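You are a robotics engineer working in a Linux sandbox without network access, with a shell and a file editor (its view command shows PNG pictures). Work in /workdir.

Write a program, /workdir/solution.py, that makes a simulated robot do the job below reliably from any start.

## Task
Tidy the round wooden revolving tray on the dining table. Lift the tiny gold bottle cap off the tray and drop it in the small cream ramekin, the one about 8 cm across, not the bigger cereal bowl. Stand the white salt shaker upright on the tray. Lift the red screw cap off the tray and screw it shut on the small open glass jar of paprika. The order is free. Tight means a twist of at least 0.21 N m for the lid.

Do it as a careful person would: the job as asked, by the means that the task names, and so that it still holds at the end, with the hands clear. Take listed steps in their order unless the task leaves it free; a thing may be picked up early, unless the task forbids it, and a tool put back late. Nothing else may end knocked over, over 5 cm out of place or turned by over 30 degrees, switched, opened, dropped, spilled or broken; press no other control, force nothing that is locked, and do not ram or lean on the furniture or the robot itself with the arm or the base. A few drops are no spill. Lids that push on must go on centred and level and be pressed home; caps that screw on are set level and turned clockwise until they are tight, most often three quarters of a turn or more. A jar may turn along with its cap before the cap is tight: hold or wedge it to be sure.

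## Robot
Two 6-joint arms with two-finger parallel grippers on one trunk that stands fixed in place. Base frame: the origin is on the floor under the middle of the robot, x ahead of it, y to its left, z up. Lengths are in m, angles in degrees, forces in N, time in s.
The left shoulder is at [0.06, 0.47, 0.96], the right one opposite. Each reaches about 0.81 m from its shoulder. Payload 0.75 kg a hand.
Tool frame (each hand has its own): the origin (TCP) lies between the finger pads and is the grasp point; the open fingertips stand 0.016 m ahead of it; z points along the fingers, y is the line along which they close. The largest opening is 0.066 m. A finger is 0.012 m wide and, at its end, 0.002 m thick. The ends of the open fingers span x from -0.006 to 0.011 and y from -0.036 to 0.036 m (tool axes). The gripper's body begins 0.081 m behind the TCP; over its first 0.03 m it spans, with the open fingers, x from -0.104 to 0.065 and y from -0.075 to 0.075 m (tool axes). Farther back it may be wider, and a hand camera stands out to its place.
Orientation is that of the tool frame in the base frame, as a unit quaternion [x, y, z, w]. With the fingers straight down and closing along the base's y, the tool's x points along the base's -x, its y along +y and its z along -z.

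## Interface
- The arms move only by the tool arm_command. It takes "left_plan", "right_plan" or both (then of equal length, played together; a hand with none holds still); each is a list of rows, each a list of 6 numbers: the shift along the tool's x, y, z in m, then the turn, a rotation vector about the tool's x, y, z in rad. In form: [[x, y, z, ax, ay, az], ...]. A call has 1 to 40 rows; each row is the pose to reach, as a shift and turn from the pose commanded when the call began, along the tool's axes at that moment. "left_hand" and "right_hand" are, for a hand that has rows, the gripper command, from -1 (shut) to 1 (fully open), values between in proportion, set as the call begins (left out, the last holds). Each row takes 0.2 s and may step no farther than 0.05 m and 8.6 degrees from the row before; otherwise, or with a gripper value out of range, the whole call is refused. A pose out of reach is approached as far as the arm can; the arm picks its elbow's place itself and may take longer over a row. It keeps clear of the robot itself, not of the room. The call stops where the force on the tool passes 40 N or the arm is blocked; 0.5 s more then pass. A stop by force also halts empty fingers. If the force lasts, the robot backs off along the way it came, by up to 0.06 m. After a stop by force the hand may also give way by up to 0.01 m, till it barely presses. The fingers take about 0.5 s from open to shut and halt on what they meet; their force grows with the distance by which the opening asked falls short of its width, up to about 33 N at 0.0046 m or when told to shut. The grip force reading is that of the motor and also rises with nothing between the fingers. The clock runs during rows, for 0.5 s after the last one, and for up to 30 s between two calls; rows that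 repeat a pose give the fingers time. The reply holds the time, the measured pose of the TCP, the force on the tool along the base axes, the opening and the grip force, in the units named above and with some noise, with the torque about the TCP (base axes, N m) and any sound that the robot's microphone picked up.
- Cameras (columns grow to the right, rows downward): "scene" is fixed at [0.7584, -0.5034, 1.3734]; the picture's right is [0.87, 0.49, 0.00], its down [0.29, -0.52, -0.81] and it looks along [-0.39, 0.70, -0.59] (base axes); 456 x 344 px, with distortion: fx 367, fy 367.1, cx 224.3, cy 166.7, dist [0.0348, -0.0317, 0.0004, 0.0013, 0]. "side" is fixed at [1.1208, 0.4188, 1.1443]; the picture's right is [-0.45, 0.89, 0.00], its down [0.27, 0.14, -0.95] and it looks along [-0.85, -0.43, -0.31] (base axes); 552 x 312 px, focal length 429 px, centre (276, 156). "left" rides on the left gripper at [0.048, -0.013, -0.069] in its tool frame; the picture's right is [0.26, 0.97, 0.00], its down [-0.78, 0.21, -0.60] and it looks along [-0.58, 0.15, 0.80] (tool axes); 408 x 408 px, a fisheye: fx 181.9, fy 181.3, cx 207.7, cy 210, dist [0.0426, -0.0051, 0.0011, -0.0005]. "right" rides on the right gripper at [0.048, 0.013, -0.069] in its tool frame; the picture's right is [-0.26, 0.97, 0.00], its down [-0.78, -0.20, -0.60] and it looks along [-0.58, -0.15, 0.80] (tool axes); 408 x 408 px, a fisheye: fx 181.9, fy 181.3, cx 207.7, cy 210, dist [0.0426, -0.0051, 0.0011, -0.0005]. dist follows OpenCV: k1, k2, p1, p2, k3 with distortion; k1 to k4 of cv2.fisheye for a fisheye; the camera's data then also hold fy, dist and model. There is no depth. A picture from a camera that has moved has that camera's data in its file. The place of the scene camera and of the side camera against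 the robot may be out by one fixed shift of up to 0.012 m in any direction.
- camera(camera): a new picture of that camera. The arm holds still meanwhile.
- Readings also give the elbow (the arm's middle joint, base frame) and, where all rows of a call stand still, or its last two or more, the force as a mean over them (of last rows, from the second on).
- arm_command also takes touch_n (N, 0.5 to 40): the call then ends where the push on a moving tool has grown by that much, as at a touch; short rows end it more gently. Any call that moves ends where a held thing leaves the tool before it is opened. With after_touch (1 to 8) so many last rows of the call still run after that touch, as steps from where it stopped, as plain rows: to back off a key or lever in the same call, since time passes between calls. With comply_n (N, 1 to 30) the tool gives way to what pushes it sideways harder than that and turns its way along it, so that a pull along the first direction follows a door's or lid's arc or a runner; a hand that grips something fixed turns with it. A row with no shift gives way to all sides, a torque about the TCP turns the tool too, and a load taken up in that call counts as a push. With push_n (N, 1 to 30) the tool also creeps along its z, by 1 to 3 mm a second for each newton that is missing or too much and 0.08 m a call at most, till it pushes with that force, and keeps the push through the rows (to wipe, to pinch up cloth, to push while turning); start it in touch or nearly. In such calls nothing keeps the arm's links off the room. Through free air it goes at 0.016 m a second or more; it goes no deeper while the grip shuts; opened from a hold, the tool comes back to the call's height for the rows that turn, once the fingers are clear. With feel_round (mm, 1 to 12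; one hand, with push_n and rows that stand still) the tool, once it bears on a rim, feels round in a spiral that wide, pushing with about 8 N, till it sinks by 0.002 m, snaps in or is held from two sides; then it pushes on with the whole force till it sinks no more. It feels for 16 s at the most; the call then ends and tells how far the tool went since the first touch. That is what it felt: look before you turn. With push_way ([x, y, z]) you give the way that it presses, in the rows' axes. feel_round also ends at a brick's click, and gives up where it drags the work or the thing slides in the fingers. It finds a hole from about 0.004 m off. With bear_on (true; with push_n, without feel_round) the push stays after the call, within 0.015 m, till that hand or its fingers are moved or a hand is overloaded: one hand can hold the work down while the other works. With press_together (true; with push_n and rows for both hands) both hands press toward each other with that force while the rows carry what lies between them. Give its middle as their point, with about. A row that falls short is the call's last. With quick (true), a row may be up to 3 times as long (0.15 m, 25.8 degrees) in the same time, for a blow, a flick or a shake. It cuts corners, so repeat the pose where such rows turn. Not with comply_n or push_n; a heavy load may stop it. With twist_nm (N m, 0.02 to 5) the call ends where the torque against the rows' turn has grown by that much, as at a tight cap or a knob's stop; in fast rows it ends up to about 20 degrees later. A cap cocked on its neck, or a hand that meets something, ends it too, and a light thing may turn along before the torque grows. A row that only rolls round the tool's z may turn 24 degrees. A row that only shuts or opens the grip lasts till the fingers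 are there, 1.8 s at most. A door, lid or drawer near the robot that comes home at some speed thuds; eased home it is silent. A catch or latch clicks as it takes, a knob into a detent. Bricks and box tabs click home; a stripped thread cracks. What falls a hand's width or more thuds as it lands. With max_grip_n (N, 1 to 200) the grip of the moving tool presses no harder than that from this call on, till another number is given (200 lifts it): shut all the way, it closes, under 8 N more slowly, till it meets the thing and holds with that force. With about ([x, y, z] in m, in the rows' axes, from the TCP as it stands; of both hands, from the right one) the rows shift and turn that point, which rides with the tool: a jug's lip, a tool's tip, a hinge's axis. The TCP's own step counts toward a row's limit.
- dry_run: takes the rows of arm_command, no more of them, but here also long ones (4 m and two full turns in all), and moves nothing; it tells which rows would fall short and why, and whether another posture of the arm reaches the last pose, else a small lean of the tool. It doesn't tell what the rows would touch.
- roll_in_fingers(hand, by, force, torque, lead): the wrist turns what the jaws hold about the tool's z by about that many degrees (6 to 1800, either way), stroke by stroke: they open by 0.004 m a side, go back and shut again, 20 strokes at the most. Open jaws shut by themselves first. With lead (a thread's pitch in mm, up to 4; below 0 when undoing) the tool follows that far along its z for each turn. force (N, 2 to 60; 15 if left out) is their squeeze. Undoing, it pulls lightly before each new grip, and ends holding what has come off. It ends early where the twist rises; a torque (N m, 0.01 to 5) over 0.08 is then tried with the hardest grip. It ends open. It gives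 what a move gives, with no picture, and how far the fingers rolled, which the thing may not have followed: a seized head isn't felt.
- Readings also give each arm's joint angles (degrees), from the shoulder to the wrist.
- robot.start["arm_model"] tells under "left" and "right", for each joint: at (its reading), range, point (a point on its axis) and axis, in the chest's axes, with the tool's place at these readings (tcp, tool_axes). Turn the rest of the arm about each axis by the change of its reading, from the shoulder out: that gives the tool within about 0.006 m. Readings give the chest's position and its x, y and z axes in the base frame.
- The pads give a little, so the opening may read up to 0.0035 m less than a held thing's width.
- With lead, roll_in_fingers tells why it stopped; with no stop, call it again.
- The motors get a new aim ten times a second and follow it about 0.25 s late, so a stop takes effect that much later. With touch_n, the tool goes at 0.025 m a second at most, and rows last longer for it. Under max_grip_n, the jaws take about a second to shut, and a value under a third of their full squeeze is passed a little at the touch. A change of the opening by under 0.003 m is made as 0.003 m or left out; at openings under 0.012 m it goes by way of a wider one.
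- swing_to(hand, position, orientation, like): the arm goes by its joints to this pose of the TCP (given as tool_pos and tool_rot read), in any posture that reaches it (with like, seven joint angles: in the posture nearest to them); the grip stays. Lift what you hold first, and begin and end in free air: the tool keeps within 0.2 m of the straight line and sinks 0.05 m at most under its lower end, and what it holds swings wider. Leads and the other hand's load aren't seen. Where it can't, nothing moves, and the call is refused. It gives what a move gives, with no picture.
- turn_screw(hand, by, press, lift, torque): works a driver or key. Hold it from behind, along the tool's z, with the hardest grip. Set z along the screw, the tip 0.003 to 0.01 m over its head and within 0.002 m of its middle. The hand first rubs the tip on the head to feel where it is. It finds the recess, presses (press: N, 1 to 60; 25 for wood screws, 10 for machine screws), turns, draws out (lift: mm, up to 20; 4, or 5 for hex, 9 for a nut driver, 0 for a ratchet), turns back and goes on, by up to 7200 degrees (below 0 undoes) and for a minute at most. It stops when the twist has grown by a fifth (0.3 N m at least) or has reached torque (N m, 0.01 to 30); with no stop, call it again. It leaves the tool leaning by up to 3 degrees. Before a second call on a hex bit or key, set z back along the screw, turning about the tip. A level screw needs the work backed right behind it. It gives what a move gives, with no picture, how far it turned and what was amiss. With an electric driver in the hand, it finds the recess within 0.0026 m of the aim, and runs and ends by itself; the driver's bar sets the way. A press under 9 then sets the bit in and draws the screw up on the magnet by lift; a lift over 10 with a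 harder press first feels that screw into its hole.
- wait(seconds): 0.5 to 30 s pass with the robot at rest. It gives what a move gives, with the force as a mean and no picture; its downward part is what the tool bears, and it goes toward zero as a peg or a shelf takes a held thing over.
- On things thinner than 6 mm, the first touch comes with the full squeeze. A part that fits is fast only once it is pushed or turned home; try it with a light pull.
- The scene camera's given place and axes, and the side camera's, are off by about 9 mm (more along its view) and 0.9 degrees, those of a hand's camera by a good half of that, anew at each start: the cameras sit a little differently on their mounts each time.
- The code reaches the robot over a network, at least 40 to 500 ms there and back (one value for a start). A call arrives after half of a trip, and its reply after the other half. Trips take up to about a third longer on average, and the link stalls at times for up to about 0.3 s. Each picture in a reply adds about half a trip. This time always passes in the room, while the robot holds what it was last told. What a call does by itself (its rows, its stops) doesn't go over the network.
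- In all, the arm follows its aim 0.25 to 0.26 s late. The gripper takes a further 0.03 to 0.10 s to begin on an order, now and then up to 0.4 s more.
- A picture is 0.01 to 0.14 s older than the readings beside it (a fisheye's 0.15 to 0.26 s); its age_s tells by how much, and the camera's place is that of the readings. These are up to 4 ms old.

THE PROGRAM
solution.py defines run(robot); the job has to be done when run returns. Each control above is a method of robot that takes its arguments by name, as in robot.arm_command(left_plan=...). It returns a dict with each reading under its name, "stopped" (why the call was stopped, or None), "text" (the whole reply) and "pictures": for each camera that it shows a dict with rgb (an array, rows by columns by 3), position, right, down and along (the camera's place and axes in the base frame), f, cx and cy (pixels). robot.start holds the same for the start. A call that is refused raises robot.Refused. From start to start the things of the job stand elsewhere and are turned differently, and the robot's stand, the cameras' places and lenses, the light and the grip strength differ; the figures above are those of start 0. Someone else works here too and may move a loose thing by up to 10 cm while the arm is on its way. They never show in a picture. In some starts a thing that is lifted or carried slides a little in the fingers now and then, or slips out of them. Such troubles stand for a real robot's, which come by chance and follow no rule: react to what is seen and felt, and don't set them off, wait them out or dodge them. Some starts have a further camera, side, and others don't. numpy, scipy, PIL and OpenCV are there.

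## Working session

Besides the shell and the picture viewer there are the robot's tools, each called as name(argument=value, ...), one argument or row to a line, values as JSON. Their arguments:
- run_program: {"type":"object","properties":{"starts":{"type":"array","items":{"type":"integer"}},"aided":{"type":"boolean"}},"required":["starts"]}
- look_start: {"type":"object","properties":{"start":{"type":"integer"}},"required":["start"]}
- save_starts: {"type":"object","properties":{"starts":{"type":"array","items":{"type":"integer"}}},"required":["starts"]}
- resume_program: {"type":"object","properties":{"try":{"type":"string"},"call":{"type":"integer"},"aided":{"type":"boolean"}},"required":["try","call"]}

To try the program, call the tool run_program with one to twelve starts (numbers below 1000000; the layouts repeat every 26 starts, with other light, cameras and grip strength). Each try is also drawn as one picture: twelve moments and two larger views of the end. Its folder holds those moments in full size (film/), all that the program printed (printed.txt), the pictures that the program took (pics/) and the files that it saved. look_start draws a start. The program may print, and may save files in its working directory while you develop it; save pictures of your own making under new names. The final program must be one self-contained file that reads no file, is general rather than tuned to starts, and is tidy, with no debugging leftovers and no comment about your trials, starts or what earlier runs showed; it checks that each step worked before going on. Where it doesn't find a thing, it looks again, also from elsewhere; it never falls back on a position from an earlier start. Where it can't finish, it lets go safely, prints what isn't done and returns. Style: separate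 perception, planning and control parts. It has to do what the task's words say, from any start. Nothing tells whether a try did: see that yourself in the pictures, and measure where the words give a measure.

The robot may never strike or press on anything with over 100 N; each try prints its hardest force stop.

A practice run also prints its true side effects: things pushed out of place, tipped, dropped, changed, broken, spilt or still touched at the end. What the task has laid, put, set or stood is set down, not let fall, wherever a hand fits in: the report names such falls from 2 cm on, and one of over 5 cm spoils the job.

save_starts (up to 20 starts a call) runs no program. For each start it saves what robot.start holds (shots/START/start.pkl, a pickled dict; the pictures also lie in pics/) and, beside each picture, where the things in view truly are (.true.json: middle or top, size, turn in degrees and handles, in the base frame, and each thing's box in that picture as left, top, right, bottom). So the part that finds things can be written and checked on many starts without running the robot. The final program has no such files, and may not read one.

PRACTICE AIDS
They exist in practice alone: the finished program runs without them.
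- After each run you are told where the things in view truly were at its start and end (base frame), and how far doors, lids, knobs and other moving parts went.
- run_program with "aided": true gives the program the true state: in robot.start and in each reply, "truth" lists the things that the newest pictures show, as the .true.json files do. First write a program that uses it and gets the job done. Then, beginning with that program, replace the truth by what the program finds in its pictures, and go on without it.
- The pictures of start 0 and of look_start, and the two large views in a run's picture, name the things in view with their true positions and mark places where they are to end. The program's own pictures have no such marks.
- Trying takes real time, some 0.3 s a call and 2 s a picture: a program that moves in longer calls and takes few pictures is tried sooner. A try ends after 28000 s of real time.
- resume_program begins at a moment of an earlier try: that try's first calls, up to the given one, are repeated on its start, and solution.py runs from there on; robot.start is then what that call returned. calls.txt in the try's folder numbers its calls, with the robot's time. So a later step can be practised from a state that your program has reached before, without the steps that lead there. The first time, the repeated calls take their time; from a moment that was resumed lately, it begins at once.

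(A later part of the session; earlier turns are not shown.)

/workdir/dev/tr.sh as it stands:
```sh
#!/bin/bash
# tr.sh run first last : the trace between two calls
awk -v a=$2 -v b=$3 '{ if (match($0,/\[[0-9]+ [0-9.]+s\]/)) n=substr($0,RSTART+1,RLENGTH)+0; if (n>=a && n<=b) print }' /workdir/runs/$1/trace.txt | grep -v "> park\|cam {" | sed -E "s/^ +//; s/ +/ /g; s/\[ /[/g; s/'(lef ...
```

```bash
cd /workdir; dev/tr.sh 051_start239 45 175 150 | grep -v "best_place\|> stays\|choose" | head -230
```

```text
= best_side_place(salt shaker [759. -202. 0.] 0.160) -> ([734. -157. 0.] 0.764)
TROUBLE in look_round(salt shaker): the salt shaker has fallen over
> let_go(True)
[46 508.4s] arm15 r p[318.1 -469.1 331.1] t1 y0 l0 F[14 1 6] T0.01 g65.7 
[47 509.7s] arm3 r p[309.8 -471.2 330.4] t0 y0 l0 F[14 1 6] T0.02 g65.7 
> stand_shaker()
> look_round(tray)
[48 513.5s] arm16 l p[593.5 47.5 197.2] t38 y-0 l1 F[-24 20 -4] T-0.03 g65.7 
[50 515.8s] arm6 l p[588.3 53.3 201.9] t39 y28 l0 F[-21 22 -4] T0.01 g65.7 
= look_round -> True
> right_shaker()
> search(salt shaker)
> look_round(salt shaker)
[52 520.3s] arm17 l p[323.3 465.3 329.4] t2 y1 l-0 F[14 -2 5] T0.02 g65.7 
[53 521.5s] arm3 l p[310.3 471.1 329.6] t0 y-0 l-0 F[14 0 6] T0.00 g65.7 
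[54 525.2s] arm15 r p[683.4 -176.5 198.8] t38 y-0 l0 F[-28 -14 -5] T0.06 g65.7 
= best_side_place(salt shaker [734. -157. 0.] 0.160) -> ([735. -157. 0.] 0.791)
= look_round -> True
> pick(salt shaker)
> approach(salt shaker)
= rescue(left [735. -157. 0.]) -> None
= rescue(right [735. -157. 0.]) -> Choice(641 right t54 y33)
[56 529.8s] arm7 r p[686.5 -207.8 175.6] t42 y33 l0 F[-4 -1 2] T0.06 g65.7 
[57 531.6s] arm6 r p[698. -206.9 114.5] t42 y33 l-0 F[5 2 6] T0.05 g65.7 
= best_side_place(salt shaker [735. -157. 0.] 0.125) -> ([735. -156. 0.] 0.753)
= rescue(right [735. -156. 0.]) -> Choice(641 right t54 y33)
[59 534.7s] arm3 r p[695.6 -207.5 108. ] t41 y33 l0 F[17 4 0] T0.06 g65.7 
[60 536.0s] arm3 r p[697. -207.6 92.7] t41 y33 l0 F[-27 -7 4] T0.02 g65.7 
= best_side_place(salt shaker [735. -156. 0.] 0.125) -> ([734. -157. 0.] 0.743)
= approach -> Choice(641 right t54 y33)
> straddle_tall(right salt shaker P[713.6 -203.5 26.1] 0.066)
[62 538.3s] arm5 r p[687.3 -229. 60.5] t53 y34 l-7 F[24 5 -10] T0.08 g65.7 
= stays -> True
[64 539.8s] arm3 r p[697.2 -220.7 61. ] t54 y34 l-8 F[-22 -6 7] T-0.05 g65.7 
= stays -> True
[66 541.4s] arm4 r p[703.9 -212.1 39.4] t54 y34 l-8 F[-23 -6 8] T-0.05 g65.7 
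= stays -> True
[68 542.9s] arm3 r p[708.7 -207.2 31.5] t54 y33 l-8 F[-23 -7 9] T-0.07 g65.7 
[69 544.1s] arm3 r p[712.1 -202.5 24.4] t54 y33 l-8 F[-25 -5 9] T-0.07 g65.7 
[70 545.3s] arm2 {h: -1.0} r p[712.4 -202. 24.2] t54 y34 l-8 F[-11 -2 6] T-0.07 g40.0 
= pick -> Choice(641 right t54 y33)
> bring(right P[554.6 39.2 53.1])
[71 547.1s] arm5 r p[709.1 -202.6 52.8] t53 y34 l-7 F[27 7 -13] T-0.04 g40.0 
[72 548.5s] arm4 r p[700. -176.1 83. ] t53 y33 l-7 F[-1 -1 -9] T-0.07 g40.0 
[73 552.2s] arm15 r p[556.3 40.8 75.7] t54 y34 l-8 F[-23 -17 5] T-0.12 g40.0 
[74 553.4s] arm3 r p[555.2 40.9 71.3] t54 y34 l-9 F[3 3 4] T0.00 g40.0 
> land(right P[554.6 39.2 53.1])
[75 554.4s] arm2 r p[553.7 38.3 65.9] t54 y34 l-8 F[4 3 2] T0.03 g40.0 
[76 555.5s] arm2 r p[553.1 38.1 63.3] t54 y34 l-7 F[-20 -15 7] T0.08 g40.0 
[77 556.5s] arm2 r p[555.1 39.3 64. ] t54 y34 l-8 F[-19 -14 7] T0.12 g40.0 
[78 557.5s] arm2 r p[556.1 40. 62.6] t54 y34 l-8 F[-22 -15 8] T-0.01 g40.0 
[79 558.3s] arm1 r p[556.2 40.4 64. ] t54 y34 l-8 F[-15 -11 1] T-0.07 g40.0 
[80 560.2s] arm2 {h: 0.67} r p[555.6 40.5 64.3] t54 y34 l-8 F[-8 -4 2] T0.09 g55.2 
[81 561.8s] arm5 r p[546.1 9.8 115.9] t54 y35 l-8 F[21 17 -8] T0.11 g55.2 
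[82 564.3s] arm2 {h: 1.0} r p[545.9 8.8 114.6] t54 y35 l-8 F[-9 -6 0] T-0.07 g66.0 
> search(salt shaker)
> look_round(salt shaker)
[83 568.6s] arm18 r p[319.3 -464.6 341.1] t3 y1 l0 F[2 1 -9] T0.02 g66.0 
[84 569.8s] arm3 r p[309.3 -472. 332.4] t-0 y0 l-0 F[1 -1 5] T0.02 g66.0 
[85 573.5s] arm15 l p[555.3 92.2 202.1] t22 y0 l0 F[-24 18 -6] T-0.04 g65.7 
= best_side_place(salt shaker [555.7 91. 27. ] 0.160) -> ([563.7 92. 27. ] 0.506)
TROUBLE in look_round(salt shaker): the salt shaker has come upright
> let_go(True)
[87 578.0s] arm15 l p[322.7 463.4 328.1] t1 y0 l-0 F[14 -1 6] T-0.04 g65.7 
[88 579.3s] arm3 l p[310. 470. 329.9] t0 y-0 l0 F[14 0 5] T-0.01 g65.7 
> stand_shaker()
> look_round(tray)
[89 583.2s] arm16 l p[591.7 48.8 201.9] t38 y0 l0 F[-22 19 -3] T0.01 g65.7 
= look_round -> True
> fetch(salt shaker 72)
> pick(salt shaker)
> approach(salt shaker)
[91 586.0s] arm4 l p[545.7 70.8 178.6] t22 y0 l0 F[9 -6 -6] T-0.05 g65.7 
= best_side_place(salt shaker [548. 70. 27.] 0.125) -> ([563. 99. 27.] 0.624)
> search(salt shaker)
> look_round(salt shaker)
[93 588.1s] arm4 l p[545. 71.4 198.6] t22 y0 l1 F[-4 2 -8] T0.04 g65.7 
[94 589.3s] arm3 l p[548.6 69.4 201.4] t24 y0 l0 F[27 -24 3] T0.01 g65.7 
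= best_side_place(salt shaker [548. 70. 27.] 0.160) -> ([563. 100. 27.] 0.579)
[96 592.3s] arm8 l p[536.7 83.4 208.9] t25 y43 l-0 F[-23 24 -6] T-0.03 g65.7 
= best_side_place(salt shaker [548. 70. 27.] 0.160) -> ([561. 100. 27.] 0.598)
[98 596.2s] arm13 l p[532.4 80.1 208.8] t24 y-44 l-0 F[-27 18 -6] T0.01 g65.7 
[99 597.5s] arm3 l p[535. 81. 195.2] t24 y-44 l-0 F[-25 16 -5] T-0.00 g65.7 
= best_side_place(salt shaker [548. 70. 27.] 0.160) -> ([562. 98. 27.] 0.579)
= look_round -> False
[101 602.0s] arm15 l p[317.9 462.2 338.1] t3 y-1 l-0 F[14 -1 6] T-0.06 g65.7 
[102 603.2s] arm3 l p[308.6 469.8 329.2] t-0 y0 l-0 F[4 -1 5] T-0.06 g65.7 
> survey_shots()
[103 605.5s] arm8 l p[304.1 280.8 267.4] t0 y-0 l0 F[-10 9 -4] T-0.04 g65.7 | r p[299.3 -278.3 270.2] t0 y-1 l0 F[1 -1 6] T-0.00 g66.0 
[106 608.4s] arm10 l p[341.7 158.8 219.8] t0 y-50 l0 F[-10 12 -3] T0.08 g65.7 | r p[342.8 -159.6 220.7] t-0 y50 l-0 F[-10 -12 -3] T-0.10 g66.0 
[109 612.2s] arm14 l p[419.4 169.8 260.2] t-10 y35 l7 F[-19 16 -9] T-0.03 g65.7 | r p[419.1 -169.6 257.9] t-10 y-35 l-7 F[-21 -16 -9] T0.00 g66.0 
[112 614.5s] arm7 l p[529.8 238.9 240.3] t0 y-15 l0 F[-24 11 -6] T0.08 g65.7 | r p[531.1 -239.4 237.5] t-0 y15 l0 F[-23 -11 -6] T-0.08 g66.0 
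[115 617.5s] arm10 l p[581.2 298.2 269.1] t2 y-80 l12 F[24 -10 5] T0.03 g65.7 | r p[578.7 -299.6 267.4] t2 y80 l-12 F[18 8 3] T-0.03 g66.0 
[118 620.5s] arm10 l p[520.2 379.7 304. ] t11 y-35 l-15 F[26 -2 8] T-0.01 g65.7 | r p[521.3 -380.4 298.9] t10 y35 l15 F[27 2 8] T0.02 g66.0 
[121 623.6s] arm11 l p[420.6 339.7 329.4] t-15 y20 l18 F[-18 10 -11] T-0.08 g65.7 | r p[420.1 -342.1 333.2] t-15 y-20 l-18 F[-19 -10 -11] T0.08 g66.0 
[124 627.4s] arm14 l p[305.3 400.5 303.2] t1 y-70 l1 F[13 -4 3] T0.05 g65.7 | r p[306.1 -401.2 305.7] t1 y70 l-1 F[13 5 4] T-0.03 g66.0 
[127 631.0s] arm13 l p[307.5 469.1 331.1] t0 y0 l-0 F[-2 -1 -9] T-0.01 g65.7 | r p[308.8 -469.4 332.1] t0 y-0 l0 F[2 0 -8] T0.03 g66.0 
[130 635.2s] arm16 l p[460.9 80.7 215.7] t30 y5 l0 F[-12 14 -2] T0.04 g65.7 
[132 637.2s] arm6 l p[340.8 50. 218. ] t10 y40 l0 F[-11 18 -5] T-0.07 g65.7 
[134 641.4s] arm17 l p[306.1 468.7 331.5] t1 y-0 l-1 F[14 -1 6] T0.01 g65.7 
[135 645.2s] arm16 r p[461.9 -79.3 212.8] t29 y-5 l0 F[-12 -14 -2] T-0.03 g66.0 
[137 647.2s] arm6 r p[340.7 -50.2 219.5] t10 y-40 l-0 F[-11 -18 -6] T0.07 g66.0 
[139 651.4s] arm17 r p[309.2 -469.6 333. ] t0 y0 l0 F[14 2 6] T-0.02 g66.0 
= survey_shots -> .
> look_round(salt shaker)
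[140 658.5s] arm15 r p[724.9 -296.2 196.8] t38 y-0 l0 F[-23 -7 -1] T-0.01 g66.0 
= best_side_place(salt shaker [836. -270. 0.] 0.160) -> ([868. -122. 0.] 0.410)
[142 660.4s] arm3 r p[722.5 -295.6 193.4] t37 y-0 l0 F[-27 -8 -6] T-0.03 g66.0 
[143 662.3s] arm6 r p[711.3 -290.4 195.2] t39 y27 l-0 F[-21 -2 -2] T0.07 g66.0 
= best_side_place(salt shaker [836. -270. 0.] 0.160) -> ([865. -110. 0.] 0.384)
= look_round -> True
TROUBLE in approach(salt shaker): no hand gets at the salt shaker
> let_go(True)
[145 666.8s] arm15 r p[319.6 -470.2 333.7] t1 y1 l-0 F[13 0 6] T0.05 g66.0 
[146 668.1s] arm3 r p[309.8 -471.3 332.9] t0 y0 l-0 F[14 0 5] T0.02 g66.0 
> stand_shaker()
> look_round(tray)
[147 672.0s] arm16 l p[590.5 49.3 196. ] t38 y0 l0 F[-23 19 -3] T0.03 g65.7 
= look_round -> True
> fetch(salt shaker 72)
> pick(salt shaker)
> approach(salt shaker)
TROUBLE in approach(salt shaker): no hand gets at the salt shaker
> let_go(True)
[149 706.2s] arm17 l p[322.6 462.9 329.2] t1 y0 l-0 F[14 0 5] T0.07 g65.7 
[150 707.4s] arm3 l p[310.6 470. 329.1] t0 y0 l-0 F[14 -2 4] T-0.06 g65.7 
> stand_shaker()
> look_round(tray)
[151 711.3s] arm16 l p[589.4 46.1 198.4] t38 y0 l0 F[-22 20 -2] T0.02 g65.7 
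= look_round -> True
> fetch(salt shaker 72)
> search(salt shaker)
> look_round(salt shaker)
[153 715.8s] arm17 l p[322.9 464. 330.5] t1 y-0 l-0 F[14 0 6] T0.02 g65.7 
[154 717.0s] arm3 l p[309. 471. 330.4] t-0 y-0 l-0 F[14 0 6] T-0.05 g65.7 
[155 720.7s] arm15 r p[728.2 -296.1 197.7] t38 y-0 l0 F[-30 -8 -3] T0.04 g66.0 
= best_side_place(salt shaker [830. -270. 0.] 0.160) -> ([865. -122. 0.] 0.417)
[157 722.6s] arm3 r p[723.2 -294.7 181.9] t37 y6 l0 F[35 9 2] T0.04 g66.0 
[158 724.2s] arm5 r p[712. -292.4 206.5] t40 y27 l-0 F[-33 -4 -5] T0.05 g66.0 
= best_side_place(salt shaker [830. -270. 0.] 0.160) -> ([861. -113. 0.] 0.387)
= look_round -> True
> pick(salt shaker)
> approach(salt shaker)
TROUBLE in approach(salt shaker): no hand gets at the salt shaker
> let_go(True)
[160 758.1s] arm15 r p[315.9 -471.8 337.4] t2 y1 l-0 F[12 -1 6] T0.00 g66.0 
[161 759.5s] arm3 r p[311.1 -472.6 329.9] t-0 y0 l-0 F[-1 -1 3] T0.05 g66.0 
> stand_shaker()
> look_round(tray)
[162 763.4s] arm16 l p[588.2 46.5 199.4] t38 y0 l0 F[-22 19 -3] T-0.03 g65.7 
= look_round -> True
> fetch(salt shaker 72)
> search(salt shaker)
> look_round(salt shaker)
[164 767.9s] arm17 l p[324.5 463.3 328.3] t1 y-0 l-0 F[13 -2 5] T0.04 g65.7 
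[165 769.1s] arm3 l p[310.9 469.1 330.4] t-0 y-0 l0 F[13 0 5] T-0.10 g65.7 
[166 772.6s] arm14 r p[729.6 -294.3 197.8] t39 y-0 l1 F[-32 -8 -3] T0.04 g66.0 
= best_side_place(salt shaker [833. -270. 0.] 0.160) -> ([867. -124. 0.] 0.410)
[168 774.7s] arm3 r p[725.9 -292.8 190.8] t38 y6 l1 F[35 9 -1] T0.07 g66.0 
[169 776.3s] arm5 r p[711.7 -290. 204. ] t39 y27 l-0 F[-23 -3 -2] T0.08 g66.0 
= best_side_place(salt shaker [833. -270. 0.] 0.160) -> ([863. -114. 0.] 0.394)
= look_round -> True
> pick(salt shaker)
> approach(salt shaker)
TROUBLE in approach(salt shaker): no hand gets at the salt shaker
> let_go(True)
[171 810.1s] arm15 r p[313.7 -469. 337.8] t2 y0 l0 F[12 2 4] T0.03 g66.0 
[172 811.3s] arm3 r p[309.5 -470.5 329.5] t-1 y-0 l-0 F[1 1 5] T0.04 g66.0 
> stand_shaker()
> look_round(tray)
[173 815.2s] arm16 l p[594.6 47.1 200.6] t39 y-0 l0 F[-24 19 -4] T-0.01 g65.7 
= look_round -> True
> fetch(salt shaker 72)
> search(salt shaker)
> look_round(salt shaker)
[175 819.7s] arm17 l p[323.1 463.9 331.8] t1 y0 l-0 F[13 -1 6] T0.04 g65.7 
```

View /workdir/runs/051_start239/film.png

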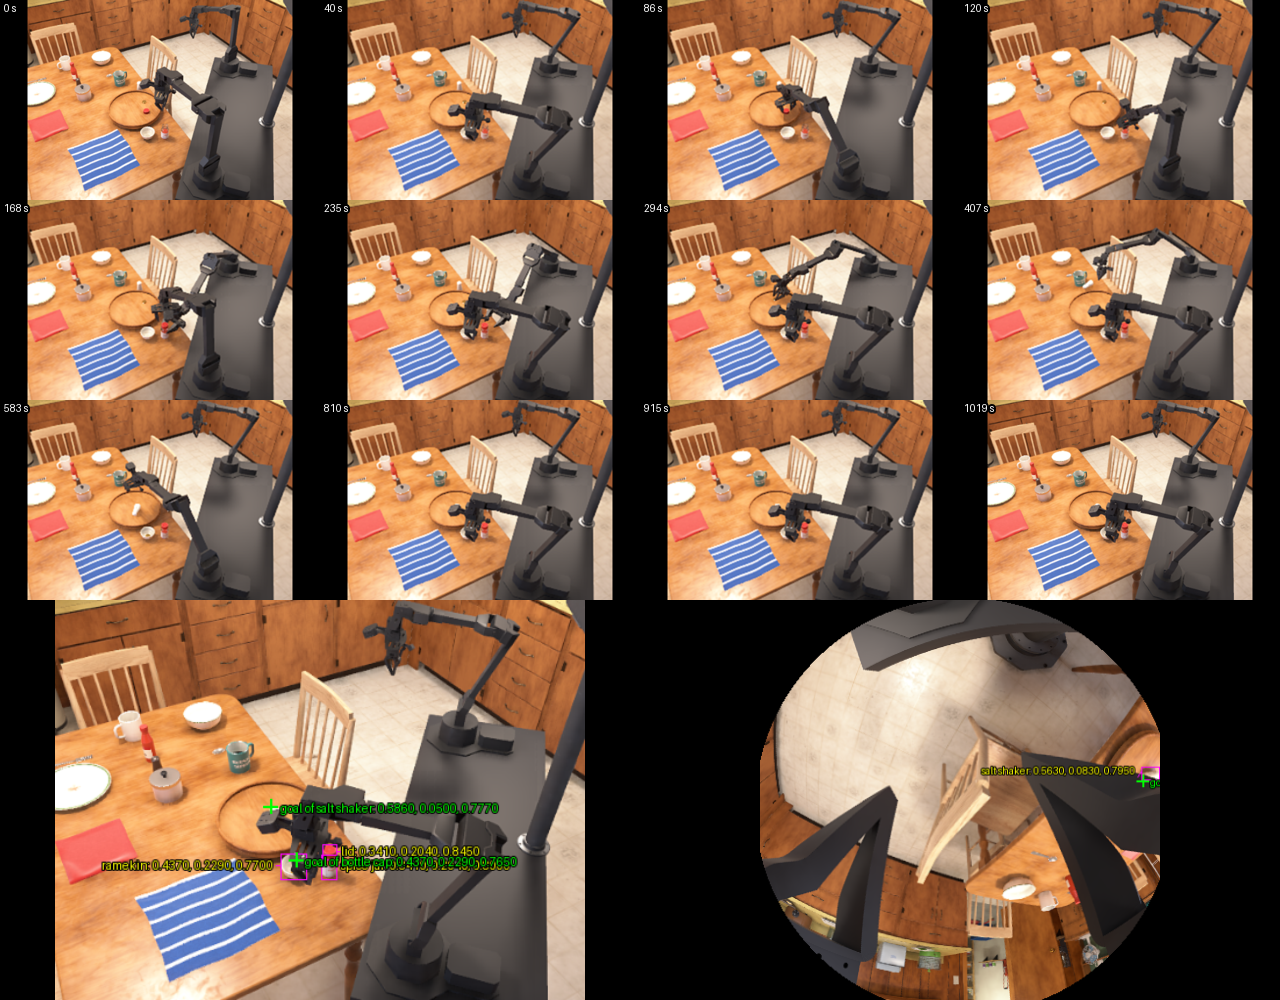

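```bash
cd /workdir; cat dev/src/d_find.py
```

```text
# ======================================================================================
# Perception: finding the things
# ======================================================================================

REDNESS = np.array([1.0, -2.0, 1.0])


def hue_and_chroma(rgb):
    """Hue from 0 (red) to 1 (yellow), and chroma from 0 (grey) to 1, for warm colours."""
    red, green, blue = np.moveaxis(rgb.astype(np.float32), -1, 0)
    return (green - blue) / np.maximum(red - blue, 1), (red - blue) / np.maximum(red, 1)


def red(rgb):
    hue, chroma = hue_and_chroma(rgb)
    return ramp(hue, 0.36, 0.26) * ramp(chroma, 0.08, 0.18)


def crimson(rgb):
    """A strict red, which dark wood is not."""
    return ramp(rgb @ REDNESS / np.maximum(rgb[..., 0], 1), 0.25, 0.5)


def glossy_red(rgb):
    return np.maximum(red(rgb), 0.75 * ramp(rgb.min(-1), 190.0, 220.0))


def pale(rgb):
    return ramp(np.abs(hue_and_chroma(rgb)[1]), 0.48, 0.35) * ramp(rgb.max(-1), 80.0, 130.0)


def glossy_gold(rgb):
    hue, chroma = hue_and_chroma(rgb)
    warm = np.maximum(ramp(hue, 0.25, 0.55), ramp(chroma, 0.2, 0.1)) * ramp(chroma, -0.2, -0.08)
    return warm * ramp(rgb.max(-1), 50.0, 80.0)


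def wooden(rgb):
    hue, chroma = hue_and_chroma(rgb)
    return ramp(np.abs(hue - 0.5), 0.25, 0.15) * ramp(chroma, 0.25, 0.4)


class Shape(NamedTuple):
    """A round thing, and how it is known from above: by a circular edge and by a coloured patch."""

    name: str           # the same for all forms of one thing
    radius: float
    height: float
    edge: tuple         # height and radius
    patch: tuple        # height and radius
    tint: Callable
    convincing: float   # the least score that counts as seeing it in a single picture


TRAY = Shape("tray", 0.165, 0.040, (0.027, 0.155), (0.027, 0.14), wooden, 0.25)
CAP = Shape("bottle cap", 0.0145, 0.006, (0.005, 0.0138), (0.006, 0.010), glossy_gold, 0.45)
EDGEWISE_CAP = CAP._replace(height=0.028, convincing=0.47)
LID = Shape("red cap", 0.0195, 0.018, (0.017, 0.019), (0.018, 0.015), glossy_red, 0.45)
RAMEKIN = Shape("ramekin", 0.042, 0.041, (0.040, 0.041), (0.038, 0.034), pale, 0.42)
SHAKER = Shape("salt shaker", 0.021, 0.082, (0.069, 0.0155), (0.072, 0.011), pale, 0.5)
FALLEN_SHAKER = SHAKER._replace(radius=0.058, height=0.042, convincing=0.65)    # placed by its waist
JAR = Shape("jar", 0.0215, 0.1005, (0.099, 0.0165), (0.050, 0.012), red, 0.24)
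CAPPED_JAR = Shape("jar", 0.0215, 0.106, (0.105, 0.019), (0.106, 0.016), glossy_red, 0.45)
TRAY_FLOOR = 0.027
SHAKER_PROFILE = ((0.0, 0.008, 0.058, 0.069, 0.077), (0.018, 0.021, 0.0145, 0.016, 0.012))    # heights, radii
WAIST, FALLEN_WAIST, FALLEN_DIP = 0.058, 0.017, 5 * DEG    # its waist's height, upright and fallen; its head's dip


def from_afar(shape):
    """How a thing is known from a distance: the glass jar by the top of its paprika."""
    return JAR._replace(edge=(0.058, 0.018), patch=(0.058, 0.012), convincing=0.45) if shape is JAR else shape


def edge_directions(rgb):
    """The edges of a picture as complex numbers: the angle is twice the normal's, the size up to 1."""
    lab = cv2.GaussianBlur(cv2.cvtColor(rgb, cv2.COLOR_RGB2Lab) * np.float32([0.6, 1.5, 1.5]), (0, 0), 0.9)
    slope = (cv2.Sobel(lab, -1, 0, 1) + 1j * cv2.Sobel(lab, -1, 1, 0)) / 8
    return (slope ** 2).sum(-1) / ((np.abs(slope) ** 2).sum(-1) + 3.0 ** 2)


def level_grid(middle, half, step):
    """Points in the level plane through middle, up to half away along x and along y."""
    xs, ys = (c + step * np.arange(-round(h / step), round(h / step) + 1) for c, h in zip(middle, half))
    return np.stack(np.meshgrid(xs, ys, middle[2], indexing="ij"), -1)[:, :, 0]


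def score_places(shape, views, middle, half, step):
    """A grid of places for the thing's foot, and how well its edge and patch show at each, up to 1."""
    count = int(shape.edge[1] / step) + 4
    offsets = step * (np.arange(-count, count + 1)[:, None] + 1j * np.arange(-count, count + 1))
    ring = np.exp(-0.5 * ((np.abs(offsets) - shape.edge[1]) / (0.5 * step + 0.0002)) ** 2)
    ring, radial = ring / ring.sum(), np.exp(2j * np.angle(offsets))
    disc = (np.abs(offsets) <= shape.patch[1]) / (np.abs(offsets) <= shape.patch[1]).sum()
    grid = level_grid(middle, np.add(half, count * step), step)
    fit, tint, weights = np.zeros((3,) + grid.shape[:2])
    for view in views:
        rgb, clear = view.sample(grid + shape.edge[0] * UP)
        clear = cv2.erode(clear, np.ones((3, 3)))
        edges, edge_seen = edge_directions(rgb) * clear, cv2.filter2D(clear, -1, ring)
        rgb, clear = view.sample(grid + shape.patch[0] * UP)
        patch_seen = cv2.filter2D(clear, -1, disc)
        sight = view.eye - grid - shape.edge[0] * UP
        distance = np.linalg.norm(sight, axis=-1)
        steepness = ramp(sight[..., 2] / distance, np.minimum(2 * distance, 0.45), 0.8)
        weight = ramp(edge_seen, 0.4, 0.9) * ramp(patch_seen, 0.2, 0.7) * steepness / distance ** 2
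        fit += weight / np.maximum(edge_seen, 0.4) * (cv2.filter2D(edges.real, -1, ring * radial.real)
                                                      + cv2.filter2D(edges.imag, -1, ring * radial.imag))
        tint += weight / np.maximum(patch_seen, 0.2) * cv2.filter2D(shape.tint(rgb) * clear, -1, disc)
        weights += weight
    inner = (slice(count, -count),) * 2
    return grid[inner], (np.maximum(fit, 0) * tint ** 2 / (weights + 1.0) ** 3)[inner]


def shows(shape, view, place):
    """Whether the thing's colour shows where its patch should be, from any side."""
    rgb, clear = view.sample(np.array([circle(place + shape.patch[0] * UP, 0.6 * shape.patch[1])]))
    return (shape.tint(rgb) * clear).sum() >= 0.3 * clear.sum()


def shaker_outline(axis, sight):
    """Points on the salt shaker's outline along a line of sight, from its waist; the outward direction at each."""
    heights, fan = np.arange(0.006, 0.073, 0.006), np.arange(-50, 51, 25) * DEG
    aside = unit(np.cross(axis, sight))
    headward, footward = unit(np.cross(sight, aside)), np.cross(axis, aside) * np.sign(axis @ sight)
    spine, flank = np.outer(heights - WAIST, axis), np.outer(np.interp(heights, *SHAKER_PROFILE), aside)
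    head, foot = (np.outer(np.sin(fan), aside) + np.outer(np.cos(fan), way) for way in (headward, footward))
    return (np.vstack([spine + flank, spine - flank, 0.008 * axis + 0.016 * head, 0.018 * foot - WAIST * axis]),
            np.vstack([unit(flank), -unit(flank), head, [-headward] * len(foot)]))


def shaker_fit(view, waists, axis, margin=0.0012):
    """For each place of the salt shaker's waist: how sharply its outline shows, and how pale it is inside."""
    outline, outward = shaker_outline(axis, waists.mean(0) - view.eye)
    (core, _), (inner, seen), (outer, clear) = (view.sample(waists[:, None] + outline + out * outward)
                                                for out in (-0.007, -margin, margin))
    step, counts = np.linalg.norm(outer.astype(float) - inner, axis=-1), seen * clear
    weights = counts / np.maximum(counts.sum(1, keepdims=True), 0.7 * len(outline))
    return (weights * step / (step + 30)).sum(1), (weights * pale(core)).sum(1)


def fallen_axis(towards):
    return np.cos(FALLEN_DIP) * spokes(towards) - np.sin(FALLEN_DIP) * UP


def fallen_shaker_scores(view, places, towards, margin):
    sharp, inside = shaker_fit(view, places + FALLEN_WAIST * UP, fallen_axis(towards), margin)
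    return sharp * np.sqrt(inside)


def edgewise_cap_scores(view, places, towards, margin):
    """For each place of the bottle cap on edge: how well it shows as a deep gold blob that ends on both sides."""
    def contrast(first, second):
        step = np.linalg.norm(first.astype(float) - second, axis=-1)
        return step / (step + 15)

    axis, middles = spokes(towards), places[:, None] + CAP.edge[1] * UP
    rim = spokes(np.arange(0, 360, 15) * DEG)[:, :2] @ (np.cross(axis, UP), UP)
    outward = unit(np.cross(np.cross(axis, rim), middles - view.eye))
    outward *= np.sign((outward * rim).sum(-1, keepdims=True))
    outline = middles + CAP.edge[1] * rim + CAP.height / 2 * np.sign(outward @ axis)[..., None] * axis
    (inner, seen), (outer, clear) = (view.sample(outline + way * margin * outward) for way in (-1, 1))
    hue, chroma = hue_and_chroma(inner)
    gold = ramp(hue, 0.25, 0.35) * ramp(chroma - np.maximum(hue_and_chroma(outer)[1], 0.48), 0.0, 0.1)
    ends = contrast(*(view.sample(middles + reach * rim[::12])[0] for reach in (0.011, 0.018)))
    return (seen * clear * contrast(inner, outer)).mean(1) * np.sqrt(gold.mean(1) * ends.min(1))


# The things that may lie on their sides: how they are scored; the step and the margin of a first, rough search.
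ON_SIDE = {FALLEN_SHAKER: (fallen_shaker_scores, 0.004, 0.005), EDGEWISE_CAP: (edgewise_cap_scores, 0.003, 0.0025)}


def best_on_side(form, view, places):
    """The score, the place and the axis' direction of the likeliest thing on its side near places."""
    score, step, rough_margin = ON_SIDE[form]

    def best(places, towards, margin):
        scores = score(view, places, towards, margin)
        return scores.max(), places[scores.argmax()], towards

    rough = [best(places, towards, rough_margin) for towards in np.arange(0, 360, 15) * DEG]
    return max((best(level_grid(place, (2 * step,) * 2, 0.001).reshape(-1, 3), towards + change, 0.0012)
                for _, place, towards in sorted(rough, key=lambda fit: -fit[0])[:6]
                for change in np.arange(-9, 10, 3) * DEG), key=lambda fit: fit[0])


def pinpoint(shape, view, place):
    """The exact place of a flat cylinder, from its top edge and the near part of its foot."""
    around = spokes(np.arange(0, 360, 10) * DEG)
    near = around[around @ spokes(heading(place, view.eye)) > 0.3]
    outward = np.vstack([around, near])
    outline = shape.edge[1] * outward + np.outer(np.arange(len(outward)) < len(around), shape.height * UP)
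    places = level_grid(place, (0.004, 0.004), 0.0004).reshape(-1, 3)
    inner, outer = (view.sample(places[:, None] + outline + way * outward)[0] for way in (-0.0007, 0.0007))
    return places[np.sqrt(np.linalg.norm(outer.astype(float) - inner, axis=-1)).sum(1).argmax()]


def red_edge(view, points, outward, reach):
    """How far along outward from each point a red thing ends, and how sharply."""
    along = np.arange(-reach, reach, 0.0001)
    rgb = view.sample(points[:, None] + along[:, None] * outward[:, None])[0]
    fall = -np.gradient(cv2.GaussianBlur(rgb @ REDNESS, (0, 0), 3, sigmaY=0.1), axis=1)
    return along[fall.argmax(1)], np.maximum(fall.max(1), 1e-6)


def robust_fit(slopes, values, weights, prior=0.0):
    """Least squares that pays little heed to values which are off by over a few tenths of a millimetre."""
    solution = np.zeros(slopes.shape[1])
    for scale in (0.004, 0.002, 0.001, 0.0005, 0.0003):
        weighted = slopes.T * weights / (1 + ((values - slopes @ solution) / scale) ** 2)
        solution = np.linalg.solve(weighted @ slopes + np.diag(prior + np.full(len(solution), 1e-6)), weighted @ values)
    return solution, np.mean(np.abs(values - slopes @ solution) < 0.0005)


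def jar_axis(view, place):
    """The jar's place, from the disc of paprika that shows through its mouth from straight above."""
    outward, middle, radius = spokes(np.arange(0, 360, 5) * DEG), place + 0.07 * UP, 0.0142
    for reach in (0.005, 0.002):
        offsets, sharpness = red_edge(view, middle + radius * outward, outward, reach)
        change, agreement = robust_fit(np.c_[outward[:, :2], np.ones(len(outward))], offsets, sharpness)
        middle, radius = middle + (*change[:2], 0), radius + change[2]
    return middle - 0.07 * UP if agreement > 0.6 else None


def lid_from_above(view, lid):
    """The pose of the held red cap's foot, from its near lower edge and its far upper edge; lid is the expected one."""
    fan = spokes(heading((0, 0), carry(inverse(lid), view.eye)) + np.arange(-54, 55, 3) * DEG)
    points = np.vstack([LID.radius * fan, 0.017 * UP - 0.0188 * fan])
    for reach in (0.007, 0.0025, 0.0012):
        normals = unit(np.cross(np.cross(UP, points), points - carry(inverse(lid), view.eye)))
        normals *= np.sign((normals * (points - LID.height / 2 * UP)).sum(1, keepdims=True))
        offsets, sharpness = red_edge(view, carry(lid, points), normals @ lid[:3, :3].T, reach)
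        shift, agreement = robust_fit(normals, offsets, sharpness / sharpness.mean(), prior=np.array([0, 0, 0.15]))
        lid = lid @ make_pose(shift)
    return lid if agreement > 0.6 else None


def lid_from_beside(view, foot):
    """How far from the expected foot the red cap on the jar shows from the side, if it shows."""
    near, heights = heading(foot, view.eye), np.arange(0.0013, 0.017, 0.0019)
    fan, aside = LID.radius * spokes(near + np.arange(-63, 64, 9) * DEG), spokes(near + np.pi / 2)
    inside = np.vstack([fan + height * UP for height in heights])
    around = np.vstack([fan + height * UP for height in (-0.0027, -0.0007, 0.0185, 0.0205)]
                       + [np.outer(heights, UP) + reach * aside for reach in (-0.022, -0.02, 0.02, 0.022)])
    shift = np.zeros(3)
    for step, count in ((0.0025, 12), (0.0005, 7)):
        shifts = shift + step * np.array(list(itertools.product(range(-count, count + 1), repeat=3)))
        within, without = (crimson(view.sample(foot + shifts[:, None] + points)[0]) for points in (inside, around))
        scores = within.mean(1) - without.mean(1) - 60 * (shifts ** 2).sum(1)
        shift = shifts[scores.argmax()]
    return shift if scores.max() > 0.35 else None


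def within_long_edges(top, tray):
    """A map of the table top without what a long straight edge parts from the tray's map, such as a chair's seat."""
    cells = np.moveaxis(np.indices(top.shape), 0, -1)
    border = cells[top > cv2.erode(top, np.ones((3, 3)), iterations=2)]
    kept = top.copy()
    for normal in spokes(np.arange(0, 360) * DEG)[:, :2]:
        depths, counts = np.unique(np.round(border @ normal), return_counts=True)
        beyond = cells @ normal > depths[counts.argmax()] + 2
        if counts.max() > 75 and tray[beyond].sum() < 0.2 * tray.sum() and top[beyond].sum() < 0.3 * top.sum():
            kept[beyond] = 0
    return kept


def table_margin(views, grid, tray):
    """How many cells within the table top each point of a level grid lies; the top has the tray's colour."""
    chromas = []
    for view in views:
        rgb, clear = view.sample(grid)
        counts = (clear > 0) & (unit(view.eye - grid)[..., 2] > 0.6) & (rgb.max(-1) > 70)
        chromas.append(np.ma.masked_array(hue_and_chroma(rgb)[1], ~counts))
    chroma, on_tray = np.ma.median(np.ma.array(chromas), axis=0).filled(0), apart(grid, tray) < TRAY.radius
    top = (chroma > 0.8 * np.median(chroma[on_tray])).astype(np.uint8)
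    top = cv2.morphologyEx(top, cv2.MORPH_CLOSE, np.ones((5, 5)))
    cv2.drawContours(top, cv2.findContours(top, cv2.RETR_EXTERNAL, cv2.CHAIN_APPROX_SIMPLE)[0], -1, 1, cv2.FILLED)
    return cv2.distanceTransform(within_long_edges(top, on_tray), cv2.DIST_L2, 5)


def cap_shows_in(view, ramekin):
    """Whether the bottle cap shows in the ramekin: by its gold or, where glare makes it white, by its outline."""
    grid = level_grid(ramekin + RAMEKIN.height * UP, (0.04, 0.04), 0.0007)
    rgb, clear = view.sample(grid)
    chroma = hue_and_chroma(rgb)[1][(apart(grid, ramekin) < 0.033) & (clear > 0)]
    gold = len(chroma) and np.mean(chroma > np.median(chroma) + 0.3) > 0.02
    return bool(gold or score_places(CAP, [view], ramekin + 0.006 * UP, (0.018, 0.018), 0.001)[1].max() > 0.5)
```

```bash
cd /workdir; sed -n 1,200p dev/src/e_plan.py; cat dev/ds.py; cat /tmp/evshk.py
```

```text
# ======================================================================================
# Planning
# ======================================================================================

EASY_REACH, FULL_REACH = 0.577, 0.585    # from shoulder to wrist, for fine work and on the way
LEAST_BEND = 15 * DEG                    # a straighter wrist may flip over
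MOST_ROLL = 160 * DEG                    # of the forearm and of the hand
FINGERTIPS = 0.016
FULL_GAP, HOLD_GAP, SCREW_GAP, SHUT_GAP = 0.066, 0.06, 0.054, 0.004


def hand_pose(arm, point, tilt=0.0, yaw=0.0, lean=0.0):
    """The tool at point, fingers down, then tilted away from the shoulder, leant aside and turned by yaw."""
    facing = turn((heading(arm.shoulder, point) + yaw) * UP)
    return make_pose(point, facing @ turn([lean, 0, 0]) @ turn([0, np.pi - tilt, 0]))


def pressing_pose(arm, point, tilt, yaw=0.0, lean=0.0):
    """The pose with the ends of the fingers at point."""
    return hand_pose(arm, point, tilt, yaw, lean) @ make_pose(-FINGERTIPS * UP)


def stance(arm, pose):
    """The tool's heading and distance from the shoulder, its height, tilt, yaw and lean."""
    point = pose[:3, 3]
    towards = heading(arm.shoulder, point)
    yaw, lean, pitch = Rotation.from_matrix(turn(-towards * UP) @ pose[:3, :3] @ turn([0, np.pi, 0])).as_euler("ZXY")
    return np.array([towards, apart(point, arm.shoulder), point[2], -pitch, yaw, lean])


def wrist_from_shoulder(arm, pose):
    return carry(arm.chain_pose(pose), -arm.chain.hand_length * UP) - arm.chain.shoulder


def corner(opposite, first, second):
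    """A triangle's angle between its first and second side."""
    return np.arccos(np.clip((first ** 2 + second ** 2 - opposite ** 2) / (2 * first * second), -1, 1))


def wrist_bends(arm, pose):
    """How far the hand is bent from the forearm's line: downward, and to the left."""
    out, fingers, chain = wrist_from_shoulder(arm, pose), pose[:3, 2], arm.chain
    length, ahead = np.linalg.norm(out), unit(out * (1, 1, 0))
    at_wrist = corner(chain.upper_arm, length, chain.forearm)
    return (np.arctan2(-fingers[2], fingers @ ahead) - at_wrist + np.arcsin(out[2] / length),
            np.arcsin(fingers @ np.cross(UP, ahead)))


def spare_reach(arm, pose):
    """About how much farther out the arm could work, as far as its length and its shoulder go."""
    out = wrist_from_shoulder(arm, pose)
    length = np.linalg.norm(out)
    slope = np.arcsin(out[2] / length) + corner(arm.chain.forearm, length, arm.chain.upper_arm)
    return min(EASY_REACH - length, 0.21 * (slope - arm.least_slope))


def easy(arm, pose):
    return spare_reach(arm, pose) > 0


def within_reach(arm, pose):
    """The pose, drawn toward the shoulder as far as the arm's length asks for."""
    out = wrist_from_shoulder(arm, pose)
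    excess = np.hypot(*out[:2]) - np.sqrt(max(FULL_REACH ** 2 - out[2] ** 2, 0))
    return make_pose(-max(excess, 0) * unit(out * (1, 1, 0))) @ pose


def backed(arm, pose, distance):
    """The pose, drawn back along the fingers and upward."""
    return within_reach(arm, make_pose(distance * unit(0.6 * UP - pose[:3, 2])) @ pose)


def lookout(arm, pose, height):
    """A pose above the given one from which the hand's camera looks well down."""
    _, _, _, tilt, yaw, _ = stance(arm, pose)
    return within_reach(arm, hand_pose(arm, pose[:3, 3] + height * UP, min(tilt, 42 * DEG), yaw))


def vantage(arm, place, yaw):
    """A pose for looking down at place, with the hand tilted as far as the distance asks for."""
    far = ramp(apart(place, arm.shoulder), 0.55, 0.68)
    return within_reach(arm, hand_pose(arm, place * (1, 1, 0) + 0.2 * UP, far * 39 * DEG, (1 - 0.6 * far) * yaw))


def line(start, end, step):
    """Poses from start to end along a straight line, at most step apart."""
    whole = between(start, end)
    count = int(max(np.linalg.norm(whole[:3]) / step, np.linalg.norm(whole[3:]) / (7.5 * DEG))) + 1
    return [nudged(start, whole * (k + 1) / count) for k in range(count)]


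def arc(arm, start, end, step=0.04):
    """Poses from start to end along an arc round the shoulder, which keeps the way within reach."""
    first, last = stance(arm, start), stance(arm, end)
    change = last - first
    length = np.linalg.norm(change[:3] * (max(first[1], last[1]), 1, 1))
    count = int(max(length / step, np.linalg.norm(change[3:] + (0, change[0], 0)) / (8 * DEG))) + 1
    return [within_reach(arm, hand_pose(arm, arm.shoulder * (1, 1, 0) + distance * spokes(towards) + z * UP, *angles))
            for towards, distance, z, *angles in np.linspace(first, last, count + 1)[1:]]


def wrist_allows(arm, start, end):
    """Whether the wrist neither straightens nor rolls too far on the arc from start to end."""
    angles = arm.posture_for(start)
    for pose in arc(arm, start, end):
        angles = arm.angles_for(pose, angles)
        if abs(angles[4]) < LEAST_BEND or max(abs(angles[3]), abs(angles[5])) > MOST_ROLL:
            return False
    return True


def thinned(poses, step):
    """Some of the poses after the first, about step apart, with the last."""
    steps = np.array([between(start, end) for start, end in zip(poses, poses[1:])])
    lengths = np.cumsum(np.maximum(np.linalg.norm(steps[:, :3], axis=1) / step,
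                                   np.linalg.norm(steps[:, 3:], axis=1) / (8 * DEG)))
    return [poses[k + 1] for k in np.flatnonzero(np.diff(np.floor(lengths), prepend=0)[:-1])] + poses[-1:]


def tilts_to(most):
    return np.arange(0, most + 1, 3) * DEG


def yaws_at(tilt):
    """The turns of the hand about the vertical that the wrist allows at a tilt."""
    most = int(max(150 - 2.2 * abs(tilt) / DEG, 40) / 5)
    return np.arange(-most, most + 1) * 5 * DEG


# Where the left hand takes its first pictures: x, y, z, tilt, yaw, lean. The right hand mirrors it.
SURVEY = ((0.30, 0.28, 0.27, 0, 0, 0), (0.34, 0.16, 0.22, 0, -50, 0), (0.42, 0.17, 0.26, -10, 35, 7),
          (0.53, 0.24, 0.24, 0, -15, 0), (0.58, 0.30, 0.27, 2, -80, 12), (0.52, 0.38, 0.30, 10, -35, -15),
          (0.42, 0.34, 0.33, -15, 20, 18), (0.31, 0.40, 0.30, 0, -70, 0), (0.31, 0.47, 0.33, 0, 0, 0))
SURVEY_ALONE = ((0.46, 0.08, 0.22, 30, 5, 0), (0.34, 0.05, 0.22, 10, 40, 0))    # in the middle, one hand at a time


def survey_pose(arm, stop):
    x, y, z, tilt, yaw, lean = stop
    mirror = 1 if arm.side == "left" else -1
    return hand_pose(arm, np.array([x, mirror * y, z]), tilt * DEG, mirror * yaw * DEG, mirror * lean * DEG)


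def lowest_tip(pose, gap=0.0):
    """The height of the fingertips' lowest corner."""
    return carry(pose, list(itertools.product((-0.006, 0.006), (-gap / 2, gap / 2), [FINGERTIPS])))[:, 2].min()


def fallen_skin(place, towards):
    """Points all over the fallen salt shaker."""
    axis, aside = fallen_axis(towards), spokes(towards + np.pi / 2)
    ring = spokes(np.arange(0, 360, 20) * DEG)[:, :2] @ (aside, np.cross(axis, aside))
    return np.vstack([place + FALLEN_WAIST * UP + (height - WAIST) * axis + np.interp(height, *SHAKER_PROFILE) * ring
                      for height in np.arange(0.002, 0.08, 0.006)])


def hand_boxes(arm, gap):
    """The hand as boxes in the tool frame, each by its low and its high corner; the first four are the fingertips."""
    finger = np.array([[(-0.008, 0, -0.001), (0.008, 0.007, FINGERTIPS)], [(-0.013, 0, -0.012), (0.013, 0.014, -0.001)],
                       [(-0.020, 0, -0.030), (0.020, 0.020, -0.012)], [(-0.026, 0, -0.078), (0.026, 0.025, -0.030)]])
    fingers = [(box + (0, gap / 2, 0)) * (1, mirror, 1) for box in finger for mirror in (1, -1)]
    body = [[(-0.022, -0.076, -0.105), (0.020, 0.076, -0.078)], [(-0.035, -0.035, -0.220), (0.030, 0.035, -0.080)],
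            [(-0.104, -0.022, -0.135), (-0.06, 0.022, -0.095)], [(-0.114, -0.022, -0.135), (0.000, 0.022, -0.108)]]
    camera = np.array([(0.028, 0.002, -0.090), (0.063, 0.025, -0.068)]) * (1, -1 if arm.side == "left" else 1, 1)
    return np.sort(fingers + body + [camera], axis=1)


def hand_points(arm):
    """Points all over a hand, where it is now."""
    points = [list(itertools.product(*np.linspace(low, high, 5).T)) for low, high in hand_boxes(arm, arm.gap)]
    return carry(arm.pose, np.vstack(points))


def hand_room(arm, poses, gap, points):
    """For each pose, how far the hand stays from the points."""
    poses = np.array(poses)
    local = (points - poses[:, None, :3, 3]) @ poses[:, :3, :3]
    rooms = [np.linalg.norm(local - np.clip(local, *box), axis=-1).min(1) for box in hand_boxes(arm, gap)]
    return np.min(rooms, axis=0)


class Bite(NamedTuple):
    """How a thing is gripped."""

    height: float   # of the point that is gripped, above its foot
    point: tuple    # where that point lies in the tool frame; the very ends of the fingers stand off toward +x
    look: float     # from how far above the grip the hand takes its last look
    gap: float      # how far the fingers open
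    width: float    # the most that they can stand apart when they hold it


BITES = {CAP: Bite(0.003, (0.003, 0, 0.013), 0.04, 0.043, 0.033),
         LID: Bite(0.008, (0, 0, 0.008), 0.04, SCREW_GAP, 0.043),
         CAPPED_JAR: Bite(0.066, (0, 0, 0), 0.09, FULL_GAP, 0.047),
         SHAKER: Bite(WAIST, (0, 0, 0.002), 0.11, FULL_GAP, 0.046),
         FALLEN_SHAKER: Bite(FALLEN_WAIST, (0, 0, 0.009), 0.07, 0.048, 0.046)}
BITES[EDGEWISE_CAP] = BITES[CAP]


def grip_pose(arm, shape, place, tilt, yaw, lean=0.0):
    bite = BITES[shape]
import pickle,glob,sys,numpy as np,cv2
sys.path.insert(0,'/workdir/dev')
from sol import *
np.set_printoptions(precision=2,suppress=True,linewidth=200)
def mk(d):
    v=View.__new__(View); v.__dict__.update(d); return v
def prep(v,gap=0.066):
    v.clear=np.ones(v.rgb.shape[:2],np.uint8); v.hide_hand(v.tool,gap,False)
def load(run):
    D=pickle.load(open(f'/workdir/runs/{run}/log.pkl','rb')); st=D['log'][0][2]
    chest=np.array(st['chest position']); cal=Calibration({s:Chain(st['arm_model'][s],chest) for s in SIDES}); cal.values=D['values']
    sv=[]
    for s,q,d in D['shots']:
        v=mk(dict(d)); v.pose=cal.camera_pose(s,q,v.pose); v.side=s; v.tool=cal.tool_pose(s,q); prep(v); sv.append(v)
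    cu=[]
    for n,s,p,d,t in D.get('views',[]):
        v=mk(d); v.side=s; v.tool=p; v.name=n; v.truth=t; prep(v); cu.append(v)
    return dict(cal=cal,survey=sv,close=cu,truth=D.get('truth0'),start=st,D=D)
RUNS=sorted(r.split('/')[-1] for r in glob.glob('/workdir/runs/018_*') if '.' not in r.split('/')[-1])
def logged_views(run,cal=None):
    """every hand picture of a run, with corrected pose, tool pose, gap and truth"""
    D=pickle.load(open(f'/workdir/runs/{run}/log.pkl','rb')); st=dict(D['log'][0][2]); chest=np.array(st['chest position'])
    cal=Calibration({s:Chain(st['arm_model'][s],chest) for s in SIDES}); cal.values=D['values']; out=[]; T={}
    for i,(n,kw,r) in enumerate(D['log']):
        st.update(r); x=dict(D.get('extra',[])).get(i,{})
        if 'level' in x: cal.level_errors=x['level']; cal.length_errors={s:x[s] for s in SIDES}
        for t in r.get('truth') or []: T[t['name']]=t
        if n=='camera' and kw['camera'] in SIDES:
            s=kw['camera']; ch=cal.chains[s]; q=ch.blend(make_pose(st[s+'_tool_pos'],Rotation.from_quat(st[s+'_tool_rot']).as_matrix()),np.array(st[s+'_joint angles'])[ch.index]*DEG)
            v=View(r['pictures'][s]); v.pose=cal.camera_pose(s,q,v.pose); v.tool=cal.tool_pose(s,q); v.gap=st[s+'_finger_gap']; v.hide_hand(v.tool,v.gap,v.gap<0.042); v.call=i; v.side=s; v.truth=dict(T); out.append(v)
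    return out
import sys; sys.path.insert(0,'/workdir/dev')
from ds import *
import sol
mode=float(sys.argv[1])
def fit(view, waists, axis, margin=0.0012):
    outline, outward = shaker_outline(axis, waists.mean(0) - view.eye)
    inner, seen = view.sample(waists[:, None] + outline - margin * outward)
    outer, clear = view.sample(waists[:, None] + outline + margin * outward)
    step, counts = np.linalg.norm(outer.astype(float) - inner, axis=-1), seen * clear
    weights = counts / np.maximum(counts.sum(1, keepdims=True), 0.7 * len(outline))
    deep=view.sample(waists[:, None] + outline - max(mode,margin) * outward)[0]
    return (weights * step / (step + 30)).sum(1), (weights * pale(deep)).sum(1)
sol.shaker_fit=fit
O=pickle.load(open('/tmp/shkviews.pkl','rb')); R=[]
for o in O:
    v=mk(o['view']); S=Scene(); S.places[TRAY]=o['tray']
    for k,sh in (('ramekin',RAMEKIN),('spice jar',CAPPED_JAR)):
        if k in o['P']: S.places[sh]=o['P'][k]
    sp,ss=S.best_place(SHAKER,[v],o['below'],(0.14,0.14),0.001); lp,ls=S.best_side_place(FALLEN_SHAKER,v,o['below'],0.14)
    e=None if lp is None or o['c'] is None else apart(lp-0.017*spokes(np.array(S.headings[FALLEN_SHAKER])),o['c'])
    R.append((o['kind'],o['run'],o['call'],round(float(ss),2),round(float(ls),2),e and round(1000*e)))
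for c in ('standing','lying','absent'):
    X=[r for r in R if r[0]==c]; print(mode,c,len(X))
    for k in (3,4): print('  ',np.percentile([r[k] for r in X],[0,1,5,25,50,75,95,99,100]).round(2))
    print('  ',[r[1:] for r in X if (c=='standing' and r[4]>min(0.58,r[3]-0.03)) or (c=='lying' and (r[4]<0.66 or r[5]>14)) or (c=='absent' and r[4]>0.6)])
```

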